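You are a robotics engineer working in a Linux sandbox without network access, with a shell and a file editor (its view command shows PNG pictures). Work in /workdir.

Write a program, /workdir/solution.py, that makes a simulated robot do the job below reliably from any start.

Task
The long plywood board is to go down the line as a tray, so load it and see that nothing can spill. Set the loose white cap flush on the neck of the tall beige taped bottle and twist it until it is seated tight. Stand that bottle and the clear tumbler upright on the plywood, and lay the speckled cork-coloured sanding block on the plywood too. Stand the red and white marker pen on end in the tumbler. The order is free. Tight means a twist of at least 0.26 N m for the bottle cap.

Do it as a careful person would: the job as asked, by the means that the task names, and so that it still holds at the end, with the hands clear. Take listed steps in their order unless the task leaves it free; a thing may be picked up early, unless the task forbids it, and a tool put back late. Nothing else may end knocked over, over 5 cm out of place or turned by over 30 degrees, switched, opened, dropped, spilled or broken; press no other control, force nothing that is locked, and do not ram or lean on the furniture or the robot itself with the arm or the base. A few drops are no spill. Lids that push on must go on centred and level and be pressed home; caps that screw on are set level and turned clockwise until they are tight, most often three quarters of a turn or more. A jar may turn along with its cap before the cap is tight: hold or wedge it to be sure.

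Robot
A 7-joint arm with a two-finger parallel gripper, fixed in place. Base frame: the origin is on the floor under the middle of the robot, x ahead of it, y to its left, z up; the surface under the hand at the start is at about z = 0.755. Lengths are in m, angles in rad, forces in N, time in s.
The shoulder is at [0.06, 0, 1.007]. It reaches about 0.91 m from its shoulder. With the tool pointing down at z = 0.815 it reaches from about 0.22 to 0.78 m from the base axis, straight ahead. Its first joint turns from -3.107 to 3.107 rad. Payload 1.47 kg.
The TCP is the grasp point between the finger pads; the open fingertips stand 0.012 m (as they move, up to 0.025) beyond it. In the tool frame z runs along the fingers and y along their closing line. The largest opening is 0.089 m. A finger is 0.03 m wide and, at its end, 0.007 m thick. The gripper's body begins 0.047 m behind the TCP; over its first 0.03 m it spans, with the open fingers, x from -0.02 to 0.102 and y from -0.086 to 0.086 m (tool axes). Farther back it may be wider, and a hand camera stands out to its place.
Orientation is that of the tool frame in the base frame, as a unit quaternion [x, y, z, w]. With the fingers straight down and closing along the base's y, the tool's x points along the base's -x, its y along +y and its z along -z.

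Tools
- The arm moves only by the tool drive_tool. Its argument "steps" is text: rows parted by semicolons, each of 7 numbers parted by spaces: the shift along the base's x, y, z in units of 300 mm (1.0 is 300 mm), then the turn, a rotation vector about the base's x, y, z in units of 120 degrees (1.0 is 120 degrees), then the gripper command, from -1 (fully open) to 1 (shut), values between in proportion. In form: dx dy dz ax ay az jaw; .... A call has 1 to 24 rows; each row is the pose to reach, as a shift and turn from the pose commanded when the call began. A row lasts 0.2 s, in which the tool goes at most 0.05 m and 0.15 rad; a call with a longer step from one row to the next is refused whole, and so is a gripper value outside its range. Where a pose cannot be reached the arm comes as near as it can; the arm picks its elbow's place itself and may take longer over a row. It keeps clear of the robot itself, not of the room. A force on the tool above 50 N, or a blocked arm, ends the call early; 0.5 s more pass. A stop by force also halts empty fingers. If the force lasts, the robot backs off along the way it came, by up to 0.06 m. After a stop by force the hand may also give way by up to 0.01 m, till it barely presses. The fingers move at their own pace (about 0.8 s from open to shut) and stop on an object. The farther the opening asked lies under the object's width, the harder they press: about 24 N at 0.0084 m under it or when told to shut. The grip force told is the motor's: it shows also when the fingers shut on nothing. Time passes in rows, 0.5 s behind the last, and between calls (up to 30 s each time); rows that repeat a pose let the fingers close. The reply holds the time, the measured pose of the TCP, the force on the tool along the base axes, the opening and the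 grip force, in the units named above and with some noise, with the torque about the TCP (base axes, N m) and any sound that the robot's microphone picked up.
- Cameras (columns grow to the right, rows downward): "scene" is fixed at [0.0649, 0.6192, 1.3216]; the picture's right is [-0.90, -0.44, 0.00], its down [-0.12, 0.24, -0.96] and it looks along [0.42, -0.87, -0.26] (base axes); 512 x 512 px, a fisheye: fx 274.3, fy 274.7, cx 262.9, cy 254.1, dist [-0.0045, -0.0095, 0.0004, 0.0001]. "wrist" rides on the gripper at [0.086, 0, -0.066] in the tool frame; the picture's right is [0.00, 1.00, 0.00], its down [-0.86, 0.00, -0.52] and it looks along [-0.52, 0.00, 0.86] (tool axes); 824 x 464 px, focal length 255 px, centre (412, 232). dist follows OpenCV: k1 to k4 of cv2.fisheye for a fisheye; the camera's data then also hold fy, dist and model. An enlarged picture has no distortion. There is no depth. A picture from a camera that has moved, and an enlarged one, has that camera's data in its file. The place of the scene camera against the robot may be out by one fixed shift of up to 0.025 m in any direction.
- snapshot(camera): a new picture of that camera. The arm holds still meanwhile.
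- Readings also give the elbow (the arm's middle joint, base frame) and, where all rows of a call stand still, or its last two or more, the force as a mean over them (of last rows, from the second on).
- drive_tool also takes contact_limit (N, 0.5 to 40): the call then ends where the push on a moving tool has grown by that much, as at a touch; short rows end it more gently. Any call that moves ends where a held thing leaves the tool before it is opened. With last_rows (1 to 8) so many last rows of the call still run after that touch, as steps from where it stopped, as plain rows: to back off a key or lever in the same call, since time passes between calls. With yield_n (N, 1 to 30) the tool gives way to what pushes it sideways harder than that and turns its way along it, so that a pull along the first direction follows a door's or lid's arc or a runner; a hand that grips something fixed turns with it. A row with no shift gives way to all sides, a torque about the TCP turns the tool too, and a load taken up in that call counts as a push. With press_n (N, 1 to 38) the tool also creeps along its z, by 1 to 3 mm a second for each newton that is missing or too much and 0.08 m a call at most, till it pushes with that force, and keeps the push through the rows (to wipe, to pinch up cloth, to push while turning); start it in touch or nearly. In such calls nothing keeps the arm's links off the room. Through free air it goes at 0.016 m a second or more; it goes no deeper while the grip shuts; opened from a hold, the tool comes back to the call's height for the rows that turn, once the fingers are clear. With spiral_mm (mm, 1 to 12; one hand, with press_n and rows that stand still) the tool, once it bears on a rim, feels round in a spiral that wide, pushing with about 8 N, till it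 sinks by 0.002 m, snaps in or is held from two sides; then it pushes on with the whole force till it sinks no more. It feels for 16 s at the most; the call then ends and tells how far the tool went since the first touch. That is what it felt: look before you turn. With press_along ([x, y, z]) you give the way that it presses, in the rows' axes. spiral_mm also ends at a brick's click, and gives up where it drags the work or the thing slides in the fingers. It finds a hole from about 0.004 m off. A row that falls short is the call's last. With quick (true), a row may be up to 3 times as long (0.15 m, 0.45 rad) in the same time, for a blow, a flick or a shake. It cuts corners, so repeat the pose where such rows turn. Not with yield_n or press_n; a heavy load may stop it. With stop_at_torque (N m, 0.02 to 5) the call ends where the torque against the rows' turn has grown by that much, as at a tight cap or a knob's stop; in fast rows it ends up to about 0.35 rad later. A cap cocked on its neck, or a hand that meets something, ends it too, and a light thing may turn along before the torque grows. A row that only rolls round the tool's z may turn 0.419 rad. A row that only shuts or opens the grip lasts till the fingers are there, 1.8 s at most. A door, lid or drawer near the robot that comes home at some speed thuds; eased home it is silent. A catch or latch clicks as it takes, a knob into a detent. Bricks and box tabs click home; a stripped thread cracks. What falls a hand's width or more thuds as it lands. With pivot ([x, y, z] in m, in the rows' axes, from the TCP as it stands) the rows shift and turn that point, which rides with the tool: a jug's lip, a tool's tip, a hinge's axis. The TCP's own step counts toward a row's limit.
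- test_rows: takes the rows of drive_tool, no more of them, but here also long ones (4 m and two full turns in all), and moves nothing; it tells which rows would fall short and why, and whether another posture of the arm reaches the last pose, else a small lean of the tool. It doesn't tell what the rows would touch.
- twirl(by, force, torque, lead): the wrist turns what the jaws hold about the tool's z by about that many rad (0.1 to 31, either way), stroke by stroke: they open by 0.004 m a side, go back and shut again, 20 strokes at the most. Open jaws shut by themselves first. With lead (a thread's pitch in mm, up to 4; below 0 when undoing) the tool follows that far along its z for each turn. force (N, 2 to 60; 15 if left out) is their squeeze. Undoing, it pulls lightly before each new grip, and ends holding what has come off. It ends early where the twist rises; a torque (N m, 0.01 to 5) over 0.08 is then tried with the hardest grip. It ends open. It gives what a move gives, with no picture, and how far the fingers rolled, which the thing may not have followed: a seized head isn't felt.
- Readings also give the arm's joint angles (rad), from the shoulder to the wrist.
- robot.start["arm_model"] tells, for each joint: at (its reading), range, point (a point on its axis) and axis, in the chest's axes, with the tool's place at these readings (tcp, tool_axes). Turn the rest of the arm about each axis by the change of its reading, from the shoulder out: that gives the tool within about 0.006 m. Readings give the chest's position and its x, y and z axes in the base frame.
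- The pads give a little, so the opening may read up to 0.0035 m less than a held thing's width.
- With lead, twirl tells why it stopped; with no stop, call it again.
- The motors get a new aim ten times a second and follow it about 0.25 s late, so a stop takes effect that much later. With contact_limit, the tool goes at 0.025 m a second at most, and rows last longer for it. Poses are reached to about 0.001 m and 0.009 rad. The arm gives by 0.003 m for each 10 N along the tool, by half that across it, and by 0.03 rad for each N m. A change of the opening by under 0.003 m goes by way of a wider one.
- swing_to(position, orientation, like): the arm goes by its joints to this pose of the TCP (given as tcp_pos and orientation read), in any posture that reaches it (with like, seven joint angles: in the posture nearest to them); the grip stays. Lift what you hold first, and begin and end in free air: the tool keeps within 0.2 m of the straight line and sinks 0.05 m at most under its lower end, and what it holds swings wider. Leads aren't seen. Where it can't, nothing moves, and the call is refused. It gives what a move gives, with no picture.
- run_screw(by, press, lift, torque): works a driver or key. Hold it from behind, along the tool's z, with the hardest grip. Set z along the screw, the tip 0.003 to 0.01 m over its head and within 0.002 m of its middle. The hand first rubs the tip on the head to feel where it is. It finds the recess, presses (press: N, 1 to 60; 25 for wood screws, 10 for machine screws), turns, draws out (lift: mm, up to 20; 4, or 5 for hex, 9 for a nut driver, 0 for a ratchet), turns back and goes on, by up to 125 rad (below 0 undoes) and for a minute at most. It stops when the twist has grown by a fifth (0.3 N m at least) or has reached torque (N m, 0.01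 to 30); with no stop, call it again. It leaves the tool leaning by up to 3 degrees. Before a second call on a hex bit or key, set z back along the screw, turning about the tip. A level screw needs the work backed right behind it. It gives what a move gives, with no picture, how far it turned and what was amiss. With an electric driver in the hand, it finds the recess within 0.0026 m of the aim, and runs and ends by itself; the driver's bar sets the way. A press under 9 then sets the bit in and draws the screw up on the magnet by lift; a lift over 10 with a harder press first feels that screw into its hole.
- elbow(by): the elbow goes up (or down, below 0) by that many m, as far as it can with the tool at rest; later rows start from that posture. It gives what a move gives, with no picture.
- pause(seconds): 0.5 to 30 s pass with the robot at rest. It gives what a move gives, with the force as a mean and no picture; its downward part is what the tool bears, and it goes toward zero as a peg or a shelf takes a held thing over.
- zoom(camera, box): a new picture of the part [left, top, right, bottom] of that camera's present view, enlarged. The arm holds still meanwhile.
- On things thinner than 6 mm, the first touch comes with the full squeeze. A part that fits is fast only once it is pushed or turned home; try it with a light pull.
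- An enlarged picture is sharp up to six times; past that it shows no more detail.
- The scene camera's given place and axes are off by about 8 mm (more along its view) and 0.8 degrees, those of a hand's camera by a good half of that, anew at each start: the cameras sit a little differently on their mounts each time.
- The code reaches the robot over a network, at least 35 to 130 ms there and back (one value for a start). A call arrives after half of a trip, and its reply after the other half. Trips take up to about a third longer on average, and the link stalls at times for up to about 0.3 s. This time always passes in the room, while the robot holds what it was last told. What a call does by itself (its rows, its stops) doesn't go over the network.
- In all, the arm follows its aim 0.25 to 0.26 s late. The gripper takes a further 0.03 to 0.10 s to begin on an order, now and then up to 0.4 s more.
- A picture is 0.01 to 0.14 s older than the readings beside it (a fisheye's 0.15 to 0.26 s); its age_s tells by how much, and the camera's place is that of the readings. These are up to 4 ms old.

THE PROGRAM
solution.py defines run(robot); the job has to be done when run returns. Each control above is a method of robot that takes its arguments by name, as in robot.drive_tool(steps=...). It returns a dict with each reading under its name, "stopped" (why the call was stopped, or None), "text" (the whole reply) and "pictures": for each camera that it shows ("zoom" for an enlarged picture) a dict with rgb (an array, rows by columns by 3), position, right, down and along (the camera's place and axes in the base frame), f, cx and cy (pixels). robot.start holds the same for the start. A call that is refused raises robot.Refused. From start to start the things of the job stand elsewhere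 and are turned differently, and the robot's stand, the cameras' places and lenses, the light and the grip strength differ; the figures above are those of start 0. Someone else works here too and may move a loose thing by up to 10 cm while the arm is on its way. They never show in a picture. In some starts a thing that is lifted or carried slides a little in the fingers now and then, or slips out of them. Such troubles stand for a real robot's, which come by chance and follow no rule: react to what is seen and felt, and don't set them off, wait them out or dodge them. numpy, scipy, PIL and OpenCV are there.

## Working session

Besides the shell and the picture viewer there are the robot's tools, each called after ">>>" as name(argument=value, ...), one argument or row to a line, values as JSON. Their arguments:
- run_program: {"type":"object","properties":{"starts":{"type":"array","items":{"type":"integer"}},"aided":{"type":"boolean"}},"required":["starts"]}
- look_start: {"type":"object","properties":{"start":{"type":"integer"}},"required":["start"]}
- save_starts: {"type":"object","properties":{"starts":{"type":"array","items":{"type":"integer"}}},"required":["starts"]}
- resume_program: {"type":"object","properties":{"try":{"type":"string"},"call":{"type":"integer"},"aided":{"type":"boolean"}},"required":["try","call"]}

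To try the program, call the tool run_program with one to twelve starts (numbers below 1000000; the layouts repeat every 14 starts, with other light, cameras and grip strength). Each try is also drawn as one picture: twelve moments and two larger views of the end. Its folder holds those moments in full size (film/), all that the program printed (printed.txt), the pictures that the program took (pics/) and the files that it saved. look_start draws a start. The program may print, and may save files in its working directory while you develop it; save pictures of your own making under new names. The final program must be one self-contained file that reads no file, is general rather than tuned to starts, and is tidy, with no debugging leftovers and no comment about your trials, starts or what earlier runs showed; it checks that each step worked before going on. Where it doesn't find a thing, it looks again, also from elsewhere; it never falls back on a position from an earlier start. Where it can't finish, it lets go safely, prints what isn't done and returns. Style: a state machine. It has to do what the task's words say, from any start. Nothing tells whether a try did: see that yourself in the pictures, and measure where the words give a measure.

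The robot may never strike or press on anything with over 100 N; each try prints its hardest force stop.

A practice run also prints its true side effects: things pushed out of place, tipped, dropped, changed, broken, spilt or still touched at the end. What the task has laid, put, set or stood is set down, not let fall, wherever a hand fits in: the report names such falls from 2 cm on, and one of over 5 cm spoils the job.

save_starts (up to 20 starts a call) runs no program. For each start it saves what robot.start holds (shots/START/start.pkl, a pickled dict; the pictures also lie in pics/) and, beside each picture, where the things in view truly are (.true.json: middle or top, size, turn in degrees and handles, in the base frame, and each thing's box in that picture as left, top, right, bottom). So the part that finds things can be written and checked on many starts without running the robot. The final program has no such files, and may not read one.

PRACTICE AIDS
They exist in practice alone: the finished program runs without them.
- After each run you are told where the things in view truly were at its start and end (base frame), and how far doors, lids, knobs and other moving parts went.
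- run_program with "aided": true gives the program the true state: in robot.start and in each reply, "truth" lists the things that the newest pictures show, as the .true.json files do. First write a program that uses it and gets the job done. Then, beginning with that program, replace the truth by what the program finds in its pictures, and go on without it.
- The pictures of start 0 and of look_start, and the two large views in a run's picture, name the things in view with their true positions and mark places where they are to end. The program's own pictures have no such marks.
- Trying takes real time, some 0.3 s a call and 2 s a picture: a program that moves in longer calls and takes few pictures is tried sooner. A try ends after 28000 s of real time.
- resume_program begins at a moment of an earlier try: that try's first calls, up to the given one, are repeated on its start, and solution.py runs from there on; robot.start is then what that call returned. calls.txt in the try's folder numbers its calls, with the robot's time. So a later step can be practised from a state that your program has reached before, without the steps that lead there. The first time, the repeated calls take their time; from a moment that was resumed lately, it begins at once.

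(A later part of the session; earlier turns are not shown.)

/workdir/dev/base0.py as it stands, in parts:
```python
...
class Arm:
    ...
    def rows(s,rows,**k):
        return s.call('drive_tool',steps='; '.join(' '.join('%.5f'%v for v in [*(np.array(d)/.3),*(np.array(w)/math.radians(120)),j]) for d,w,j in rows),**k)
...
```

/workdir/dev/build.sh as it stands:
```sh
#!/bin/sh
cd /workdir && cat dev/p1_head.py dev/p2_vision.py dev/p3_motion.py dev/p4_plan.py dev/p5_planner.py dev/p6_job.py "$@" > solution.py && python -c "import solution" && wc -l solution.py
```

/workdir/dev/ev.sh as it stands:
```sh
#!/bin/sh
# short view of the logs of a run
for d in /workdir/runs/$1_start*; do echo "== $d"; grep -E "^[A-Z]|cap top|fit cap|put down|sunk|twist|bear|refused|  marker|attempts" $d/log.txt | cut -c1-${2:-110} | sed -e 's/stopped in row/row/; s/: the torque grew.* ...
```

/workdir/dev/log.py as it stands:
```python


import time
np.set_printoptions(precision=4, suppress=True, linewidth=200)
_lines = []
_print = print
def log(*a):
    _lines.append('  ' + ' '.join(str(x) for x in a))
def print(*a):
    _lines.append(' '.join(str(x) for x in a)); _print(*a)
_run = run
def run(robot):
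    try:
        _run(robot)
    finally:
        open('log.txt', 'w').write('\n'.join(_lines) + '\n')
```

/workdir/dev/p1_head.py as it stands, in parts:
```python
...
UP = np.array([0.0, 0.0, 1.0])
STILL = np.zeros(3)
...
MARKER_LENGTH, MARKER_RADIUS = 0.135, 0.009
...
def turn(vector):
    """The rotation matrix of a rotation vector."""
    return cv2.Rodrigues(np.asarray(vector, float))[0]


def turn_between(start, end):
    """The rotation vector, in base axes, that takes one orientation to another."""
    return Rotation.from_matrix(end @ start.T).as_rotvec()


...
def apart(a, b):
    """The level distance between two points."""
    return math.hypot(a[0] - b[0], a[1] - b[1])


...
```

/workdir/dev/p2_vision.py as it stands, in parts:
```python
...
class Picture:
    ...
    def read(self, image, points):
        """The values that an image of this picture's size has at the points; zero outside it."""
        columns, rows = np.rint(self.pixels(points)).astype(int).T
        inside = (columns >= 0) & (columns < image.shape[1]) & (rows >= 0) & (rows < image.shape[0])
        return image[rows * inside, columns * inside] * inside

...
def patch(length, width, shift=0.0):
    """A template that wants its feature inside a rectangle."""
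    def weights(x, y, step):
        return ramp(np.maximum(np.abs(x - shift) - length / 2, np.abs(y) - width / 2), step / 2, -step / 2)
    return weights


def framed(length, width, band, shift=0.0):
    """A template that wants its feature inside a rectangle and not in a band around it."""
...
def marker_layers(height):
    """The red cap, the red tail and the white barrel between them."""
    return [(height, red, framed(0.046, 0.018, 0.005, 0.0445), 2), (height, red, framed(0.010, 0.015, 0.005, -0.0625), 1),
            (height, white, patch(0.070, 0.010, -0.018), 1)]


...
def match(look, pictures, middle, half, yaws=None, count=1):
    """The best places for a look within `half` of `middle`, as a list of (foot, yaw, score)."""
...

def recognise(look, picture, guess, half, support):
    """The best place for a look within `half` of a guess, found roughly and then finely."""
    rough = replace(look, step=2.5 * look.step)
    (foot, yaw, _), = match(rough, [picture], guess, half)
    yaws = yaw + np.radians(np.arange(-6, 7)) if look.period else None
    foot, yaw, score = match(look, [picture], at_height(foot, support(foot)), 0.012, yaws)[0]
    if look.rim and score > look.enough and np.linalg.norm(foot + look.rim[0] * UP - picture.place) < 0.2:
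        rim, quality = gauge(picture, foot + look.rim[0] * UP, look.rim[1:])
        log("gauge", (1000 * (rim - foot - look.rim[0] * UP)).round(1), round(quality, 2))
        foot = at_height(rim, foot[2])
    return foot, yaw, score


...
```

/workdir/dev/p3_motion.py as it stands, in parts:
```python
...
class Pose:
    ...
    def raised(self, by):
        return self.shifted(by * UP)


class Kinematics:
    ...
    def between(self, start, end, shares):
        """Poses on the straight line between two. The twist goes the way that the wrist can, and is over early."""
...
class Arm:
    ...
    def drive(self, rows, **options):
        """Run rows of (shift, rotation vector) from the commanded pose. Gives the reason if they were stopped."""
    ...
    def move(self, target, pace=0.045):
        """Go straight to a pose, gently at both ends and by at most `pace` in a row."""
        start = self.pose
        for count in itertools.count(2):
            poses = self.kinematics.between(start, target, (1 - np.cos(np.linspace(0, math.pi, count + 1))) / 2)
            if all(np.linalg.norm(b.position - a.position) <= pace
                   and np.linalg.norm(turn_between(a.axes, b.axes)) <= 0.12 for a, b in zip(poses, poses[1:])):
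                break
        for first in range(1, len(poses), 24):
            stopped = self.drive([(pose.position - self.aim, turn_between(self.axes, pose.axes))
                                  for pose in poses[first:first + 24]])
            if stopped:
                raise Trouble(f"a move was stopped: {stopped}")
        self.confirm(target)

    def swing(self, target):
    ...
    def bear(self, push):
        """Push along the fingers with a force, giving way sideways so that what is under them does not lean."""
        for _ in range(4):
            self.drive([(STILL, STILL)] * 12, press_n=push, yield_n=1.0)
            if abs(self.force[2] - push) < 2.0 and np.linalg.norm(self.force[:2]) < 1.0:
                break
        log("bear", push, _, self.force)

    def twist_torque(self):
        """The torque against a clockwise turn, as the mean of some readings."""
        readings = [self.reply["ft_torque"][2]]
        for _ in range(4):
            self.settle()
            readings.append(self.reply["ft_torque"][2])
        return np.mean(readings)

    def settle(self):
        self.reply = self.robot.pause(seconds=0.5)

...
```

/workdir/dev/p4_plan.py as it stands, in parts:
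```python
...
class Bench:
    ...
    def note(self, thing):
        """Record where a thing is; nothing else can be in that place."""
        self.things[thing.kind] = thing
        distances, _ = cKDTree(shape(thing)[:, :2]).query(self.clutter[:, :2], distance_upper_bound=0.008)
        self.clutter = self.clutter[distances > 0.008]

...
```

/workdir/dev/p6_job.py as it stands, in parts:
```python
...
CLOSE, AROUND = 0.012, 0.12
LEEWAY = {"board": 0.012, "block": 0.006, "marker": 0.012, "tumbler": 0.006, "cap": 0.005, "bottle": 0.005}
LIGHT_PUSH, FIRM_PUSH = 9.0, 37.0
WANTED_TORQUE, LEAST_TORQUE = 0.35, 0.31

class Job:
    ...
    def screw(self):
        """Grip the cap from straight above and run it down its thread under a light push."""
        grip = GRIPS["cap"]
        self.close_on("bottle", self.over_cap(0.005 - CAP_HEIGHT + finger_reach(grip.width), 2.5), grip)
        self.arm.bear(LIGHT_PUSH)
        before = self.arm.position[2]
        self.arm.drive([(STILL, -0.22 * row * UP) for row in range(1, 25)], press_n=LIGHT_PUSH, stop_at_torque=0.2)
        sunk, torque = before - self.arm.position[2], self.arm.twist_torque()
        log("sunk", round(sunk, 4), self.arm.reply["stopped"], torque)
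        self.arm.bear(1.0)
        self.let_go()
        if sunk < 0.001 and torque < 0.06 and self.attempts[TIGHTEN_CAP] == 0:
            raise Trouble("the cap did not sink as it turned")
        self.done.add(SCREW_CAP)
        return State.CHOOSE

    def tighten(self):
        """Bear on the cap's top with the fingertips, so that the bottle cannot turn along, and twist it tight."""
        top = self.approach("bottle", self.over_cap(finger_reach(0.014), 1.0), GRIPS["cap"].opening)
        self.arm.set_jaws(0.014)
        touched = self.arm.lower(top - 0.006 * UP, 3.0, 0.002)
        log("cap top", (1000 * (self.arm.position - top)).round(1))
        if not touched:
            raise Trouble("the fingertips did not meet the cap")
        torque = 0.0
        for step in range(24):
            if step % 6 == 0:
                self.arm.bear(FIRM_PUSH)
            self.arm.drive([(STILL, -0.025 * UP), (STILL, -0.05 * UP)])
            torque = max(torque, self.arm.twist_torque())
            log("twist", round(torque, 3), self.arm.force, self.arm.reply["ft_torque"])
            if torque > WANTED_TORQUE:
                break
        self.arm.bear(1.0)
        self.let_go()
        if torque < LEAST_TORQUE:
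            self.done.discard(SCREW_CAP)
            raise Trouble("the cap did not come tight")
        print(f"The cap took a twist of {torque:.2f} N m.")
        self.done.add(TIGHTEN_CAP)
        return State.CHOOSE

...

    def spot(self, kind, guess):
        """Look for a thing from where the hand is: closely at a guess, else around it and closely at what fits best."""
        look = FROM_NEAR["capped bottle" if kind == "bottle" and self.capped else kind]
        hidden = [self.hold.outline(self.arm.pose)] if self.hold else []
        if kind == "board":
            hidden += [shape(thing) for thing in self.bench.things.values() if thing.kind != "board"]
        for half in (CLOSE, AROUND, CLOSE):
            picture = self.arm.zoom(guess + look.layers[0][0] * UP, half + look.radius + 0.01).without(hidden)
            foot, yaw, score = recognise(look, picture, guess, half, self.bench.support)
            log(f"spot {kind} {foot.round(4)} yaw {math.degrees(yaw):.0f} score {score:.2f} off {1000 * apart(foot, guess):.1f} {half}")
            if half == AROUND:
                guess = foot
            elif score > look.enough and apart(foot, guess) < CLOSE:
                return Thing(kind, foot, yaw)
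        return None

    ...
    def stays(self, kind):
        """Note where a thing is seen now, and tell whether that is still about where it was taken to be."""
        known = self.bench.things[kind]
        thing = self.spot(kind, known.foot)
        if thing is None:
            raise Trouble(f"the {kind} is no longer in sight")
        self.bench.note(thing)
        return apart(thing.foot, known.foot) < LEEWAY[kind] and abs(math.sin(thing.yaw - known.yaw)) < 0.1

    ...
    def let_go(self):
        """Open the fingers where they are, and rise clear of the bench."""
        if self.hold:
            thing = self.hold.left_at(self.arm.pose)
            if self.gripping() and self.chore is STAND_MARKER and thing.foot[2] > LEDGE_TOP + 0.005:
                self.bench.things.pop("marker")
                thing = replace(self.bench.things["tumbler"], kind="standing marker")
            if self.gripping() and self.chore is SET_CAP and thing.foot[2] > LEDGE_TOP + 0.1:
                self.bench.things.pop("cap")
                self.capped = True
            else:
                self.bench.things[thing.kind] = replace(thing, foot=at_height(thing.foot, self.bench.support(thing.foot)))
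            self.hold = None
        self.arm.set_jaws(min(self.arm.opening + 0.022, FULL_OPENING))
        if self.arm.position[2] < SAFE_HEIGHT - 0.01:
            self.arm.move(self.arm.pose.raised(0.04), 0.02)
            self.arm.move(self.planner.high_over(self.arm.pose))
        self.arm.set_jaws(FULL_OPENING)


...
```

```bash
cd /workdir && python - <<'E'
import re
def sub(path, old, new):
    s = open(path).read()
    assert s.count(old) == 1, (path, old, s.count(old))
    open(path, 'w').write(s.replace(old, new))

# motion: fade out any roll, straight rise, torque reading
sub('dev/p3_motion.py', '''        start = self.pose
        for count in itertools.count(2):
            poses = self.kinematics.between(start, target, (1 - np.cos(np.linspace(0, math.pi, count + 1))) / 2)
            if all(np.linalg.norm(b.position - a.position) <= pace
                   and np.linalg.norm(turn_between(a.axes, b.axes)) <= 0.12 for a, b in zip(poses, poses[1:])):
                break
        for first in range(1, len(poses), 24):
            stopped = self.drive([(pose.position - self.aim, turn_between(self.axes, pose.axes))
                                  for pose in poses[first:first + 24]])
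''', '''        start = self.pose
        roll = turn_between(start.axes, self.axes)
        for count in itertools.count(2):
            shares = (1 - np.cos(np.linspace(0, math.pi, count + 1))) / 2
            path = [(pose.position, turn((1 - share) * roll) @ pose.axes)
                    for share, pose in zip(shares, self.kinematics.between(start, target, shares))]
            if all(np.linalg.norm(b[0] - a[0]) <= pace and np.linalg.norm(turn_between(a[1], b[1])) <= 0.12
                   for a, b in zip(path, path[1:])):
                break
        for first in range(1, len(path), 24):
            stopped = self.drive([(position - self.aim, turn_between(self.axes, axes))
                                  for position, axes in path[first:first + 24]])
''')
sub('dev/p3_motion.py', '''    def twist_torque(self):
        """The torque against a clockwise turn, as the mean of some readings."""
        readings = [self.reply["ft_torque"][2]]
        for _ in range(4):
            self.settle()
            readings.append(self.reply["ft_torque"][2])
        return np.mean(readings)

''', '''    def rise(self, by):
        """Go straight up, gently at first."""
        self.drive([(by * (row / 5) ** 2 * UP, STILL) for row in range(1, 6)])

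    def roll(self, rows, step, **options):
        """Turn clockwise about the upright, by `step` in each row. Gives the torque that is felt against it."""
        self.drive([(STILL, -step * row * UP) for row in range(1, rows + 1)], **options)
        return self.reply["ft_torque"][2]

''')

sub('dev/p2_vision.py', '''def recognise(look, picture, guess, half, support):
    """The best place for a look within `half` of a guess, found roughly and then finely."""
    rough = replace(look, step=2.5 * look.step)
    (foot, yaw, _), = match(rough, [picture], guess, half)
''', '''def recognise(look, picture, guess, half, support, yaw=None):
    """The best place for a look within `half` of a guess, and near a yaw if one is given; roughly, then finely."""
    rough = replace(look, step=2.5 * look.step)
    (foot, yaw, _), = match(rough, [picture], guess, half, None if yaw is None else [yaw])
''')
sub('dev/p6_job.py', 'def spot(self, kind, guess):', 'def spot(self, kind, guess, yaw=None):')
sub('dev/p6_job.py', 'recognise(look, picture, guess, half, self.bench.support)', 'recognise(look, picture, guess, half, self.bench.support,\n                                         yaw if half == CLOSE else None)')
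sub('dev/p6_job.py', 'self.spot(kind, known.foot)', 'self.spot(kind, known.foot, known.yaw)')
sub('dev/p6_job.py', '''        self.arm.drive([(STILL, -0.22 * row * UP) for row in range(1, 25)], press_n=LIGHT_PUSH, stop_at_torque=0.2)
        sunk, torque = before - self.arm.position[2], self.arm.twist_torque()
''', '''        torque = self.arm.roll(24, 0.22, press_n=LIGHT_PUSH, stop_at_torque=0.2)
        sunk = before - self.arm.position[2]
''')
sub('dev/p6_job.py', '''        torque = 0.0
        for step in range(24):
            if step % 6 == 0:
                self.arm.bear(FIRM_PUSH)
            self.arm.drive([(STILL, -0.025 * UP), (STILL, -0.05 * UP)])
            torque = max(torque, self.arm.twist_torque())
            log("twist", round(torque, 3), self.arm.force, self.arm.reply["ft_torque"])
            if torque > WANTED_TORQUE:
                break
        self.arm.bear(1.0)
        self.let_go()
''', '''        self.arm.bear(FIRM_PUSH)
        torque = 0.0
        for _ in range(8):
            felt = self.arm.roll(4, 0.04)
            log("twist", self.arm.force, self.arm.reply["ft_torque"])
            sliding, torque = torque > max(felt - 0.02, 0.15), max(torque, felt)
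            if sliding or torque > WANTED_TORQUE:
                break
        self.arm.bear(1.0)
        self.arm.rise(0.01)
        self.let_go()
''')
sub('dev/p6_job.py', 'WANTED_TORQUE, LEAST_TORQUE = 0.35, 0.31', 'WANTED_TORQUE, LEAST_TORQUE = 0.36, 0.30')
sub('dev/p6_job.py', '''            self.arm.move(self.arm.pose.raised(0.04), 0.02)
''', '''            self.arm.rise(0.04)
''')
E
dev/build.sh dev/log.py
```

```text
1457 solution.py
```

>>> run_program(
  starts=[33,34],
)

```text
start 33: the program ran to its end; ended at 550 s after 331 calls; force stops 0; side effects: none; picture: runs/025_start33/film.png
truly, at the start (base frame, m): taped bottle middle [0.274, -0.277, 0.881], turned -68.0 degrees; sanding block middle [0.355, 0.21, 0.77], turned 98.0 degrees; long plywood offcut middle [0.754, -0.039, 0.75], turned -171.0 degrees; tumbler middle [0.359, -0.073, 0.801], turned -167.0 degrees; marker pen middle [0.37, 0.37, 0.764], turned 102.0 degrees
truly, at the end (base frame, m): taped bottle middle [0.773, -0.146, 0.879], turned -126.0 degrees; sanding block middle [0.728, 0.071, 0.768], turned 6.0 degrees; long plywood offcut middle [0.754, -0.039, 0.75], turned -171.0 degrees; tumbler middle [0.744, -0.038, 0.799], turned -157.0 degrees; marker pen middle [0.755, -0.039, 0.825], turned -6.0 degrees; bottle cap middle [0.773, -0.146, 1.002], turned 117.0 degrees
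truly, parts that move: pliers handle turns from 0 (shut) to 30 (open) degrees: 0 at the start, 0 to 0 on the way, 0 at the end
TIGHTEN: the cap did not come tight
The cap took a twist of 0.35 N m.

start 34: the program ran to its end; ended at 495 s after 283 calls; force stops 0; side effects: none; picture: runs/025_start34/film.png
truly, at the start (base frame, m): taped bottle middle [0.499, 0.023, 0.881], turned -126.0 degrees; sanding block middle [0.174, 0.47, 0.77], turned 143.0 degrees; long plywood offcut middle [0.622, 0.556, 0.75], turned -148.0 degrees; tumbler middle [0.379, 0.072, 0.801], turned -149.0 degrees; marker pen middle [0.071, 0.593, 0.764], turned 147.0 degrees; ink pad middle [0.255, 0.346, 0.763], turned 135.0 degrees
truly, at the end (base frame, m): taped bottle middle [0.57, 0.648, 0.879], turned -133.0 degrees; sanding block middle [0.681, 0.462, 0.768], turned 37.0 degrees; long plywood offcut middle [0.622, 0.556, 0.75], turned -148.0 degrees; tumbler middle [0.621, 0.555, 0.799], turned -27.0 degrees; marker pen middle [0.635, 0.568, 0.83], turned 46.0 degrees; bottle cap middle [0.57, 0.648, 1.002], turned -156.0 degrees
truly, parts that move: pliers handle turns from 0 (shut) to 30 (open) degrees: 0 at the start, 0 to 0 on the way, 0 at the end
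The cap took a twist of 0.37 N m.
```

```bash
cd /workdir; dev/ev.sh 025; grep "spot marker" runs/025_start34/log.txt; ls runs/025_start34 runs/025_start34/pics | head; cat dev/zs.py dev/mont.py
```

```text
== /workdir/runs/025_start33
  swing refused [-1.0118 -0.7905 -0.0001  2.3228 -0.0001  1.0664  0.0001] [-0.6, 0.04, -0.119, 1.529, 0.005, 1
  put down True 0.1 [-0.1  0.6  0.3] 0.0621
  swing refused [-0.9098 -1.0264 -0.      2.5538 -0.0002  1.0712  0.0001] [-0.061, 0.204, 0.009, 1.553, 0.0, 0
  put down True 0.2 [-0.8 -0.4 -1.9] 0.0774
  put down True -1.8 [0.1 0.2 1. ] 0.02
  marker 598 956
  swing refused [-0.9112 -1.0226 -0.      2.5525 -0.0002  1.0688  0.0001] [0.396, 0.108, 0.01, 1.723, -0.892, 
  put down True 0.3 [-0.2  0.4 -5.2] 0.0263
  swing refused [-0.6652 -1.1953 -0.      2.6009 -0.0002  1.1931  0.0002] [-0.489, -0.607, -0.005, 2.347, -0.0
  fit cap True [0. 0. 0.] [-0.1 -0.4  9. ]
  fit cap True [-0.5  0.5  0. ] [-0.5  0.6  9.1]
  fit cap True [ 1.  -0.2  0. ] [1.1 0.3 9.2]
  fit cap True [ 1. -1.  0.] [ 1.5 -1.1  9. ]
  fit cap True [-1.5  0.2  0. ] [-1.7  0.8 -0.5]
  bear 9.0 2 [-0.61 -0.33  8.9 ]
  sunk 0.003 None 0.06
  bear 1.0 0 [0.32 0.82 1.97]
  cap top [ 0.1 -0.1 -0.3]
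  bear 37.0 1 [ 0.49 -0.1  36.88]
  twist [ 1.7  0.3 36.9] [-0.03, 0.04, 0.27]
  twist [-0.5  0.4  3.1] [0.02, 0.05, -0.04]
  bear 1.0 0 [ 0.16 -0.19  1.32]
TIGHTEN: the cap did not come tight
  bear 9.0 2 [-0.04  0.18  8.85]
  sunk 0.0 row 4 -
  bear 1.0 0 [-0.4  -0.23  0.91]
  cap top [-0.1 -0.5 -0.4]
  bear 37.0 1 [-0.17 -0.36 37.1 ]
  twist [ 0.4  0.2 37.3] [-0.06, 0.02, 0.35]
  twist [ 1.   0.3 35.8] [-0.08, -0.02, 0.32]
  bear 1.0 1 [0.15 0.05 1.01]
The cap took a twist of 0.35 N m.
  put down True 0.1 [ 0.5 -0.1 -3.9] 0.032
  marker 586 915
  attempts [1, 1, 1, 1, 1, 2, 2, 1] cpu 70
== /workdir/runs/025_start34
  put down True -0.2 [ 0.2 -0.1  0.2] 0.0623
  put down True 0.5 [-0.4 -0.7 -0.2] 0.0788
  put down True -3.9 [-0.3  0.  -0.1] 0.0199
  marker 599 645
  put down True 0.0 [-0.2  0.1 -5.3] 0.0269
  fit cap True [0. 0. 0.] [ 0.5 -0.1  9.3]
  fit cap True [-0.8 -0.2  0. ] [-0.8 -0.2  9.1]
  fit cap True [1.  0.8 0. ] [0.9 0.7 9.2]
  fit cap True [-0.2 -1.   0. ] [-0.5 -0.6  9.3]
  fit cap True [-0.5  1.   0. ] [-0.7  1.3 -1.5]
  bear 9.0 0 [-0.84  0.07  8.14]
  sunk 0.0028 None 0.04
  bear 1.0 0 [-0.66  0.75  1.99]
  cap top [ 0.7  0.2 -0.3]
  bear 37.0 1 [ 0.01  0.33 36.88]
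  twist [ 1.  -0.3 36.7] [-0.12, -0.05, 0.3]
  twist [ 1.3  0.4 37.5] [-0.1, -0.04, 0.37]
  bear 1.0 1 [ 0.18 -0.03  0.85]
The cap took a twist of 0.37 N m.
  put down True 0.5 [ 0.5  0.3 -2.2] 0.032
  marker 658 704
  attempts [1, 1, 1, 1, 1, 1, 1, 1] cpu 71
  spot marker [0.0731 0.5908 0.755 ] yaw 147 score 0.89 off 3.7 0.012
  spot marker [0.0747 0.5897 0.755 ] yaw 146 score 0.80 off 1.9 0.012
runs/025_start34:
calls.txt
film
film.png
log.txt
pics
printed.txt
solution.py

runs/025_start34/pics:
"""zs.py rundir pattern -> zoom picture files whose log line matches"""
import sys,glob,re
def zooms(d):
    files=sorted(glob.glob(d+'/pics/*_zoom.png')); out=[]; i=0; pend=0
    for l in open(d+'/log.txt'):
        if l.startswith('  spot') or l.startswith('  cap in hand') or l.startswith('  zoom'): out.append((l.strip(),files[i])); i+=1
        elif l.startswith('  marker '): out.append((l.strip(),files[i])); out.append((l.strip(),files[i+1])); i+=2
    if i!=len(files): print('count off',i,len(files),file=sys.stderr)
    return out
if __name__=='__main__':
    for l,f in zooms(sys.argv[1]):
        if re.search(sys.argv[2],l): print(f if len(sys.argv)==3 else f+' '+l)
import sys,cv2,numpy as np
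out=sys.argv[1];cols=int(sys.argv[2]);w=int(sys.argv[3]);fs=sys.argv[4:]
ims=[]
for f in fs:
    im=cv2.imread(f)
    if im is None: print('missing',f);continue
    s=w/im.shape[1];im=cv2.resize(im,None,fx=s,fy=s,interpolation=cv2.INTER_AREA if s<1 else cv2.INTER_CUBIC)
    cv2.putText(im,'/'.join(f.split('/')[-3:])[-48:],(4,14),0,.45,(0,255,255),1)
    ims.append(im)
rows=[]
for i in range(0,len(ims),cols):
    r=ims[i:i+cols];h=max(x.shape[0] for x in r)
    row=np.zeros((h,w*cols,3),np.uint8)
    for j,x in enumerate(r): row[:x.shape[0],j*w:j*w+min(w,x.shape[1])]=x[:,:w]
    rows.append(row)
cv2.imwrite(out,np.vstack(rows))
```

View /workdir/runs/025_start34/film.png

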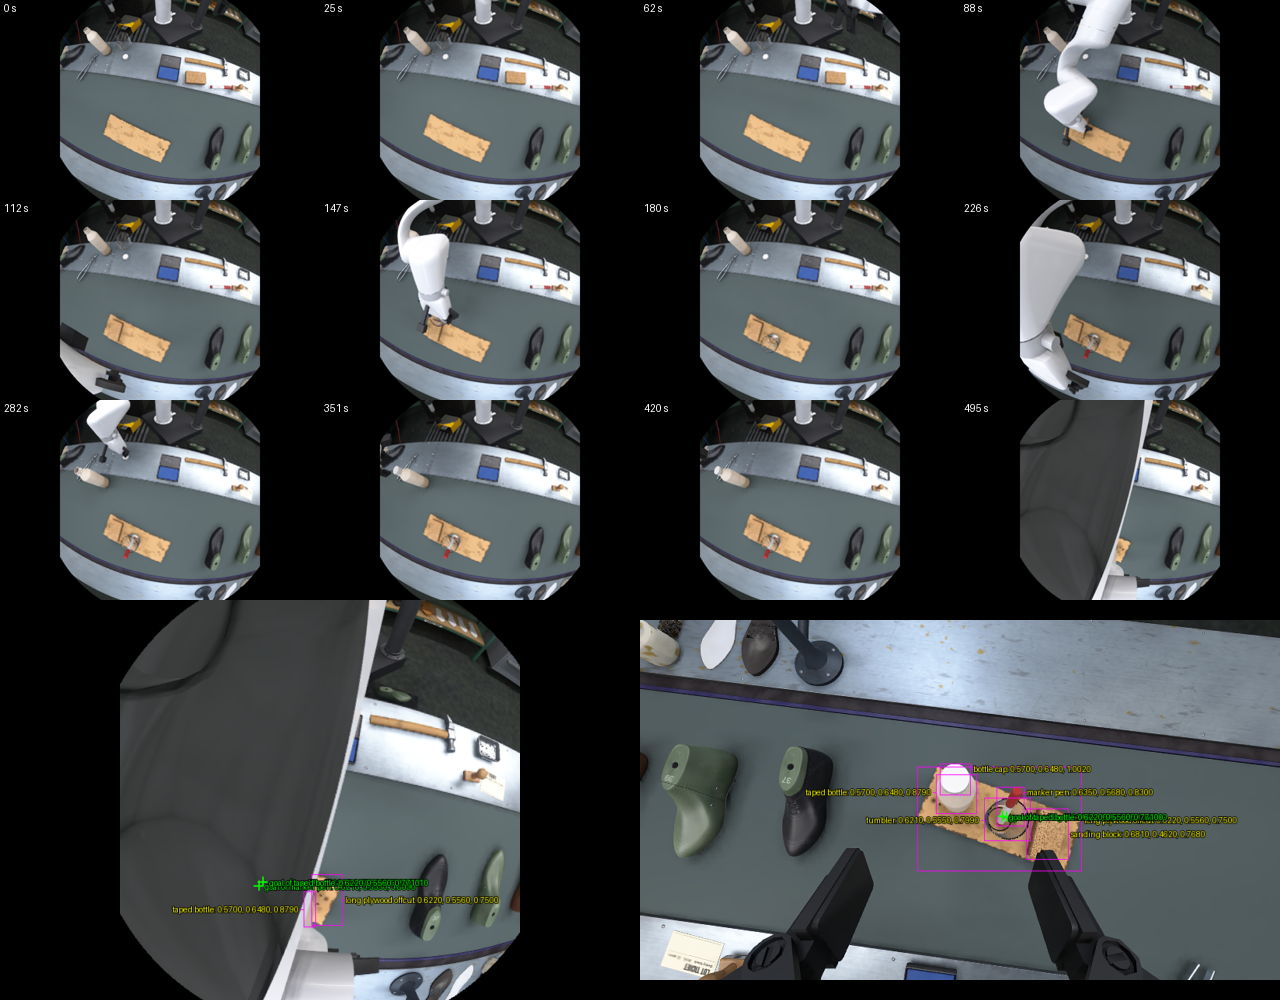

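```bash
cd /workdir && ls runs/025_start34/pics | wc -l; ls runs/025_start34/pics | head -40 | tr '\n' ' '; python dev/zs.py runs/025_start34 "spot marker" 1; python dev/zs.py runs/025_start33 "spot (marker|block)" 1;  grep -n "" runs/025_start33/calls.txt | sed -n 215,250p | tr '\n' '|'; grep "grasp marker" runs/02[45]*/log.txt | cut -c1-80
```

```text
124
000_scene.json 000_scene.png 000_wrist.json 000_wrist.png 003_wrist.json 003_wrist.png 007_wrist.json 007_wrist.png 010_wrist.json 010_wrist.png 014_wrist.json 014_wrist.png 018_wrist.json 018_wrist.png 021_wrist.json 021_wrist.png 025_wrist.json 025_wrist.png 029_wrist.json 029_wrist.png 032_wrist.json 032_wrist.png 036_zoom.json 036_zoom.png 040_zoom.json 040_zoom.png 047_zoom.json 047_zoom.png 051_zoom.json 051_zoom.png 059_zoom.json 059_zoom.png 071_zoom.json 071_zoom.png 073_zoom.json 073_zoom.png 077_zoom.json 077_zoom.png 081_zoom.json 081_zoom.png runs/025_start34/pics/121_zoom.png spot marker [0.0731 0.5908 0.755 ] yaw 147 score 0.89 off 3.7 0.012
runs/025_start34/pics/127_zoom.png spot marker [0.0747 0.5897 0.755 ] yaw 146 score 0.80 off 1.9 0.012
runs/025_start33/pics/040_zoom.png spot block [0.3541 0.2121 0.755 ] yaw 98 score 0.98 off 2.3 0.012
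runs/025_start33/pics/046_zoom.png spot block [0.3532 0.2141 0.755 ] yaw 99 score 0.92 off 2.1 0.012
runs/025_start33/pics/050_zoom.png spot block [0.352  0.2183 0.755 ] yaw 99 score 0.82 off 4.4 0.012
runs/025_start33/pics/069_zoom.png spot block [0.7279 0.0723 0.753 ] yaw 7 score 0.89 off 8.5 0.012
runs/025_start33/pics/120_zoom.png spot marker [0.3686 0.3709 0.755 ] yaw 102 score 0.89 off 3.5 0.012
runs/025_start33/pics/126_zoom.png spot marker [0.3686 0.3677 0.755 ] yaw 102 score 0.78 off 3.2 0.012
runs/025_start33/pics/354_zoom.png spot block [0.7274 0.0729 0.753 ] yaw 7 score 0.89 off 0.7 0.012
215:215 377.1 s drive_tool|216:216 378.1 s pause|217:217 378.1 s zoom|218:218 380.9 s drive_tool|219:219 386.2 s drive_tool|220:220 387.6 s drive_tool|221:221 390.6 s drive_tool|222:222 393.5 s drive_tool|223:223 394.9 s drive_tool|224:224 396.8 s drive_tool|225:225 399.8 s drive_tool|226:226 401.4 s drive_tool|227:227 402.9 s drive_tool|228:228 404.5 s drive_tool|229:229 405.4 s drive_tool|230:230 407.2 s drive_tool|231:231 408.3 s drive_tool|232:232 409.5 s drive_tool|233:233 411.0 s swing_to|234:234 412.1 s pause|235:235 412.1 s zoom|236:236 415.8 s swing_to|237:237 417.4 s drive_tool|238:238 418.3 s drive_tool|239:239 419.4 s pause|240:240 419.4 s zoom|241:241 423.6 s drive_tool|242:242 424.6 s pause|243:243 424.7 s zoom|244:244 427.2 s drive_tool|245:245 430.2 s drive_tool|246:246 433.1 s drive_tool|247:247 436.1 s drive_tool|248:248 437.7 s drive_tool|249:249 440.6 s drive_tool|250:250 442.0 s drive_tool|runs/024_start33/log.txt:  grasp marker [ 48. -10.] 0.0199 23.4 [0.956, 0.466, 0
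runs/024_start35/log.txt:  grasp marker [  9. -10.] 0.0169 28.4 [0.761, 0.4, 0.0
runs/024_start35/log.txt:  grasp marker [-172.  -10.] 0.0177 27.6 [0.41, 0.075, 
runs/024_start36/log.txt:  grasp marker [ 54. -10.] 0.02 28.1 [1.639, 0.798, 0.0
runs/025_start33/log.txt:  grasp marker [ 48. -10.] 0.02 23.2 [0.951, 0.471, 0.0
runs/025_start34/log.txt:  grasp marker [ 55. -10.] 0.0199 27.3 [1.623, 0.78, 0.
```

```bash
cd /workdir && python dev/mont.py /tmp/m.png 2 620 runs/025_start34/pics/127_zoom.png runs/025_start33/pics/126_zoom.png runs/025_start33/pics/050_zoom.png runs/025_start33/pics/046_zoom.png; cat dev/load2.py
```

```text
import pickle,glob,time,sys,json,os
exec(''.join(open('/workdir/dev/%s.py'%n).read() for n in ('p1_head','p2_vision','p3_motion') + (('p4_plan',) if os.path.exists('/workdir/dev/p4_plan.py') else ())))
np.set_printoptions(precision=4,suppress=True,linewidth=160)
NAMES={'board':'long plywood offcut','block':'sanding block','marker':'marker pen','tumbler':'tumbler','cap':'bottle cap','bottle':'taped bottle'}
def data(f):
    d=json.load(open(f[:-4]+'.json'));d['rgb']=cv2.imread(f)[...,::-1];return d
def truth(n):
    return pickle.load(open(glob.glob('/workdir/runs/01[12]_start%d/truth.pkl'%(n%14))[0],'rb'))
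def load(d,n=9):
    cam=Camera()
    ps=[Picture(data(f),cam,.0888) for f in sorted(glob.glob(d+'/pics/*_wrist.png'))[1:n+1]]
    if os.path.exists(d+'/mount.npy'): cam.mount=np.load(d+'/mount.npy')
    else: print(cam.calibrate(ps));np.save(d+'/mount.npy',cam.mount)
    return cam,ps,truth(int(d.split('start')[1]))
def tile(ims,cols,out):
    while len(ims)%cols: ims.append(ims[0]*0)
    cv2.imwrite(out,np.vstack([np.hstack(ims[i:i+cols]) for i in range(0,len(ims),cols)]))
log=print
```

View /tmp/m.png

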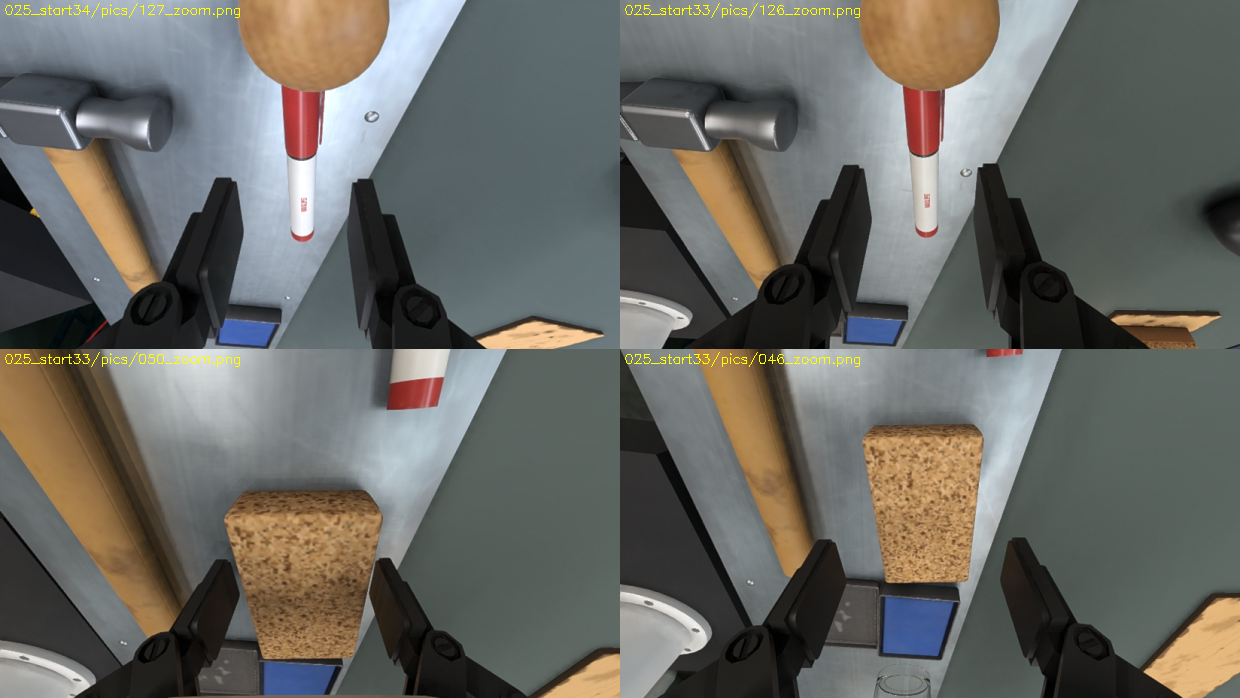

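```bash
cd /workdir && cat > dev/sub.py <<'E'
def sub(path, old, new):
    path = '/workdir/dev/' + path + '.py'
    s = open(path).read()
    assert s.count(old) == 1, (path, old, s.count(old))
    open(path, 'w').write(s.replace(old, new))
E
python - <<'E'
import sys; sys.path.insert(0,'dev')
from sub import sub
sub('p2_vision', '''def marker_layers(height):
    """The red cap, the red tail and the white barrel between them."""
    return [(height, red, framed(0.046, 0.018, 0.005, 0.0445), 2), (height, red, framed(0.010, 0.015, 0.005, -0.0625), 1),
            (height, white, patch(0.070, 0.010, -0.018), 1)]''', '''def marker_layers(height, cap_weight):
    """The red cap, the red tail and the white barrel between them."""
    return [(height, red, framed(0.046, 0.018, 0.005, 0.0445), cap_weight),
            (height, red, framed(0.010, 0.015, 0.005, -0.0625), 1), (height, white, patch(0.070, 0.010, -0.018), 1)]''')
sub('p2_vision', 'marker_layers(MARKER_RADIUS)', 'marker_layers(MARKER_RADIUS, 2)')
sub('p2_vision', 'marker_layers(0.015)', 'marker_layers(0.015, 1)')
sub('p6_job', '''        """Note where a thing is seen now, and tell whether that is still about where it was taken to be."""''',
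 '''        """Note where a thing is seen now, and tell whether that is still about where it was taken to be.

        From near, the block's end looks like more of its top, so its place as seen from overhead is kept.
        """''')
sub('p6_job', '''        self.bench.note(thing)
        return apart(thing.foot, known.foot) < LEEWAY[kind] and abs(math.sin(thing.yaw - known.yaw)) < 0.1
''', '''        unmoved = apart(thing.foot, known.foot) < LEEWAY[kind] and abs(math.sin(thing.yaw - known.yaw)) < 0.1
        self.bench.note(known if unmoved and kind == "block" else thing)
        return unmoved
''')
sub('p6_job', '"block": 0.006', '"block": 0.010')
sub('p3_motion', '''        self.aim = self.aim + rows[-1][0]
''', '''        log("stop:", self.reply["stopped"]) if self.reply["stopped"] and "force on the tool changed" not in self.reply["stopped"] else None
        self.aim = self.aim + rows[-1][0]
''')
E
dev/build.sh dev/log.py
cat > dev/ev.sh <<'E'
#!/bin/sh
# short view of the logs of a run
for d in /workdir/runs/$1_start*; do echo "== $d"; grep -E "^[A-Z]|stop:|sunk|twist \[|attempts" $d/log.txt | cut -c1-${2:-130}; echo "  pecks $(grep -c 'fit cap' $d/log.txt) puts $(grep 'put down' $d/log.txt | awk '{printf "%s ", $4}')"; done
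E
```

```text
1462 solution.py
```

>>> run_program(
  starts=[37,38,39,40,41,42,43,44],
)

```text
start 37: the program ran to its end; ended at 482 s after 298 calls; force stops 0; side effects: none; picture: runs/026_start37/film.png
truly, at the start (base frame, m): taped bottle middle [0.516, 0.112, 0.881], turned -45.0 degrees; sanding block middle [0.235, 0.479, 0.77], turned 143.0 degrees; long plywood offcut middle [0.493, 0.552, 0.75], turned -115.0 degrees; tumbler middle [0.368, 0.203, 0.801], turned 1.0 degrees; marker pen middle [0.132, 0.603, 0.764], turned 147.0 degrees
truly, at the end (base frame, m): taped bottle middle [0.594, 0.508, 0.879], turned -71.0 degrees; sanding block middle [0.394, 0.599, 0.768], turned 61.0 degrees; long plywood offcut middle [0.493, 0.552, 0.75], turned -115.0 degrees; tumbler middle [0.488, 0.54, 0.799], turned 20.0 degrees; marker pen middle [0.497, 0.547, 0.825], turned 49.0 degrees; bottle cap middle [0.594, 0.508, 1.002], turned -161.0 degrees; ink pad middle [0.316, 0.356, 0.763], turned 135.0 degrees
truly, parts that move: pliers handle turns from 0 (shut) to 30 (open) degrees: 0 at the start, 0 to 0 on the way, 0 at the end
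PICK: the marker has been moved
The cap took a twist of 0.39 N m.

start 38: the program ran to its end; ended at 702 s after 431 calls; force stops 0; side effects: none; picture: runs/026_start38/film.png
truly, at the start (base frame, m): taped bottle middle [0.411, -0.268, 0.881], turned -68.0 degrees; sanding block middle [0.523, 0.392, 0.77], turned -101.0 degrees; long plywood offcut middle [0.683, 0.208, 0.75], turned -180.0 degrees; tumbler middle [0.533, 0.089, 0.801], turned -91.0 degrees; marker pen middle [0.52, 0.549, 0.764], turned 102.0 degrees; ink pad middle [0.475, 0.244, 0.763], turned 90.0 degrees; shoe hammer middle [0.395, 0.453, 0.767], turned 94.0 degrees
truly, at the end (base frame, m): taped bottle middle [0.685, 0.098, 0.879], turned -171.0 degrees; sanding block middle [0.685, 0.319, 0.768], turned -176.0 degrees; long plywood offcut middle [0.683, 0.208, 0.75], turned -180.0 degrees; tumbler middle [0.684, 0.208, 0.799], turned -85.0 degrees; marker pen middle [0.701, 0.214, 0.829], turned -160.0 degrees; bottle cap middle [0.685, 0.098, 1.002], turned 48.0 degrees; ink pad middle [0.475, 0.244, 0.763], turned 90.0 degrees
truly, parts that move: pliers handle turns from 0 (shut) to 30 (open) degrees: 0 at the start, 0 to 0 on the way, 0 at the end
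PICK: the block is no longer in sight
PICK: the block is no longer in sight
PICK: the block is no longer in sight
PICK: the block is no longer in sight
TIGHTEN: the cap did not come tight
The cap took a twist of 0.34 N m.

start 39: the program ran to its end; ended at 160 s after 93 calls; force stops 0; side effects: none; picture: runs/026_start39/film.png
truly, at the start (base frame, m): taped bottle middle [0.374, -0.237, 0.881], turned 138.0 degrees; sanding block middle [0.387, 0.221, 0.77], turned -82.0 degrees; long plywood offcut middle [0.746, 0.097, 0.75], turned 179.0 degrees; tumbler middle [0.228, -0.069, 0.801], turned 5.0 degrees; marker pen middle [0.397, 0.377, 0.764], turned 94.0 degrees
truly, at the end (base frame, m): taped bottle middle [0.374, -0.237, 0.881], turned 138.0 degrees; sanding block middle [0.742, -0.012, 0.768], turned 179.0 degrees; long plywood offcut middle [0.746, 0.097, 0.75], turned 179.0 degrees; tumbler middle [0.749, 0.099, 0.799], turned 169.0 degrees; marker pen middle [0.397, 0.377, 0.764], turned 94.0 degrees
truly, parts that move: pliers handle turns from 0 (shut) to 30 (open) degrees: 0 at the start, 0 to 0 on the way, 0 at the end
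DELIVER: the arm fell short of its aim
RECOVER: row 1 steps farther than a row can; nothing moved
Not done: stand the tumbler on the board.
Not done: stand the marker in the tumbler.
Not done: stand the bottle on the belt.
Not done: set the cap on the bottle.
Not done: screw the cap down.
Not done: twist the cap tight.
Not done: stand the bottle on the board.

start 40: the program ran to its end; ended at 478 s after 279 calls; force stops 0; side effects: none; picture: runs/026_start40/film.png
truly, at the start (base frame, m): taped bottle middle [0.324, -0.368, 0.881], turned -29.0 degrees; sanding block middle [0.355, 0.183, 0.77], turned 98.0 degrees; long plywood offcut middle [0.741, 0.022, 0.75], turned 163.0 degrees; tumbler middle [0.223, -0.128, 0.801], turned -169.0 degrees; marker pen middle [0.37, 0.343, 0.764], turned 102.0 degrees
truly, at the end (base frame, m): taped bottle middle [0.773, 0.128, 0.879], turned -19.0 degrees; sanding block middle [0.711, -0.084, 0.768], turned -19.0 degrees; long plywood offcut middle [0.741, 0.022, 0.75], turned 163.0 degrees; tumbler middle [0.744, 0.022, 0.799], turned 8.0 degrees; marker pen middle [0.763, 0.021, 0.83], turned 3.0 degrees; bottle cap middle [0.773, 0.128, 1.002], turned -176.0 degrees; left-foot lasted shoe middle [0.711, 0.35, 0.79], turned 178.0 degrees
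truly, parts that move: pliers handle turns from 0 (shut) to 30 (open) degrees: 0 at the start, 0 to 0 on the way, 0 at the end
The cap took a twist of 0.39 N m.

start 41: the program ran to its end; ended at 523 s after 318 calls; force stops 0; side effects: none; picture: runs/026_start41/film.png
truly, at the start (base frame, m): taped bottle middle [0.468, 0.064, 0.881], turned -50.0 degrees; sanding block middle [0.189, 0.455, 0.77], turned 143.0 degrees; long plywood offcut middle [0.593, 0.469, 0.75], turned 54.0 degrees; tumbler middle [0.424, 0.24, 0.801], turned -23.0 degrees; marker pen middle [0.086, 0.578, 0.764], turned 147.0 degrees
truly, at the end (base frame, m): taped bottle middle [0.682, 0.406, 0.879], turned -175.0 degrees; sanding block middle [0.501, 0.532, 0.768], turned 50.0 degrees; long plywood offcut middle [0.593, 0.469, 0.75], turned 54.0 degrees; tumbler middle [0.592, 0.469, 0.799], turned -15.0 degrees; marker pen middle [0.603, 0.474, 0.824], turned 36.0 degrees; bottle cap middle [0.682, 0.406, 1.002], turned 97.0 degrees
truly, parts that move: pliers handle turns from 0 (shut) to 30 (open) degrees: 0 at the start, 0 to 0 on the way, 0 at the end
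TIGHTEN: the cap did not come tight
The cap took a twist of 0.35 N m.

start 42: the program ran to its end; ended at 463 s after 275 calls; force stops 0; side effects: none; picture: runs/026_start42/film.png
truly, at the start (base frame, m): taped bottle middle [0.515, 0.113, 0.881], turned -154.0 degrees; sanding block middle [0.142, 0.501, 0.77], turned 143.0 degrees; long plywood offcut middle [0.619, 0.521, 0.75], turned -123.0 degrees; tumbler middle [0.281, 0.231, 0.801], turned 92.0 degrees; marker pen middle [0.063, 0.612, 0.764], turned 95.0 degrees; ink pad middle [0.224, 0.378, 0.763], turned 135.0 degrees
truly, at the end (base frame, m): taped bottle middle [0.526, 0.582, 0.879], turned -173.0 degrees; sanding block middle [0.714, 0.462, 0.768], turned 58.0 degrees; long plywood offcut middle [0.619, 0.521, 0.75], turned -123.0 degrees; tumbler middle [0.62, 0.519, 0.799], turned -3.0 degrees; marker pen middle [0.635, 0.533, 0.83], turned 47.0 degrees; bottle cap middle [0.526, 0.582, 1.002], turned -162.0 degrees
truly, parts that move: pliers handle turns from 0 (shut) to 30 (open) degrees: 0 at the start, 0 to 0 on the way, 0 at the end
The cap took a twist of 0.39 N m.

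start 43: the program ran to its end; ended at 1095 s after 575 calls; force stops 0; side effects: bottle/cap tipped; picture: runs/026_start43/film.png
truly, at the start (base frame, m): taped bottle middle [0.525, 0.03, 0.881], turned -51.0 degrees; sanding block middle [0.219, 0.495, 0.77], turned 143.0 degrees; long plywood offcut middle [0.431, 0.529, 0.75], turned -128.0 degrees; tumbler middle [0.407, 0.244, 0.801], turned 130.0 degrees; marker pen middle [0.117, 0.619, 0.764], turned 147.0 degrees; shoe hammer middle [0.096, 0.463, 0.767], turned 139.0 degrees
truly, at the end (base frame, m): taped bottle middle [0.519, 0.461, 0.879], turned -9.0 degrees; sanding block middle [0.345, 0.596, 0.768], turned 53.0 degrees; long plywood offcut middle [0.431, 0.529, 0.75], turned -128.0 degrees; tumbler middle [0.433, 0.527, 0.799], turned 158.0 degrees; marker pen middle [0.441, 0.536, 0.825], turned 56.0 degrees; ink pad middle [0.297, 0.374, 0.763], turned 138.0 degrees; bottle cap middle [0.45, 0.19, 0.763], turned -51.0 degrees
truly, parts that move: pliers handle turns from 0 (shut) to 30 (open) degrees: 0 at the start, 0 to 0 on the way, 0 at the end
DELIVER: the tumbler did not come to rest where it should
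DELIVER: the cap slipped out of the fingers
DELIVER: the cap did not go onto the neck
DELIVER: the cap did not go onto the neck
DELIVER: the cap did not go onto the neck
DELIVER: the cap did not go onto the neck
DELIVER: the cap did not go onto the neck
Not done: set the cap on the bottle.
Not done: screw the cap down.
Not done: twist the cap tight.

start 44: the program ran to its end; ended at 1141 s after 564 calls; force stops 0; side effects: bottle/cap tipped; picture: runs/026_start44/film.png
truly, at the start (base frame, m): taped bottle middle [0.549, 0.277, 0.881], turned -88.0 degrees; sanding block middle [0.255, 0.558, 0.77], turned 139.0 degrees; long plywood offcut middle [0.578, 0.619, 0.75], turned -117.0 degrees; tumbler middle [0.371, 0.283, 0.801], turned -141.0 degrees; marker pen middle [0.153, 0.653, 0.764], turned 147.0 degrees; shoe hammer middle [0.133, 0.497, 0.767], turned 139.0 degrees
truly, at the end (base frame, m): taped bottle middle [0.677, 0.57, 0.879], turned -74.0 degrees; sanding block middle [0.48, 0.669, 0.768], turned 58.0 degrees; long plywood offcut middle [0.578, 0.619, 0.75], turned -117.0 degrees; tumbler middle [0.578, 0.618, 0.799], turned -171.0 degrees; marker pen middle [0.582, 0.63, 0.825], turned -123.0 degrees
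truly, parts that move: pliers handle turns from 0 (shut) to 30 (open) degrees: 0 at the start, 0 to 0 on the way, 0 at the end
PICK: the tumbler is no longer in sight
DELIVER: a move was stopped: stopped in row 15: the held thing left the tool; the commanded pose is now the measured one
DELIVER: the cap did not go onto the neck
DELIVER: the cap did not go onto the neck
DELIVER: the cap did not go onto the neck
DELIVER: the cap did not go onto the neck
DELIVER: the cap did not go onto the neck
Not done: set the cap on the bottle.
Not done: screw the cap down.
Not done: twist the cap tight.
```

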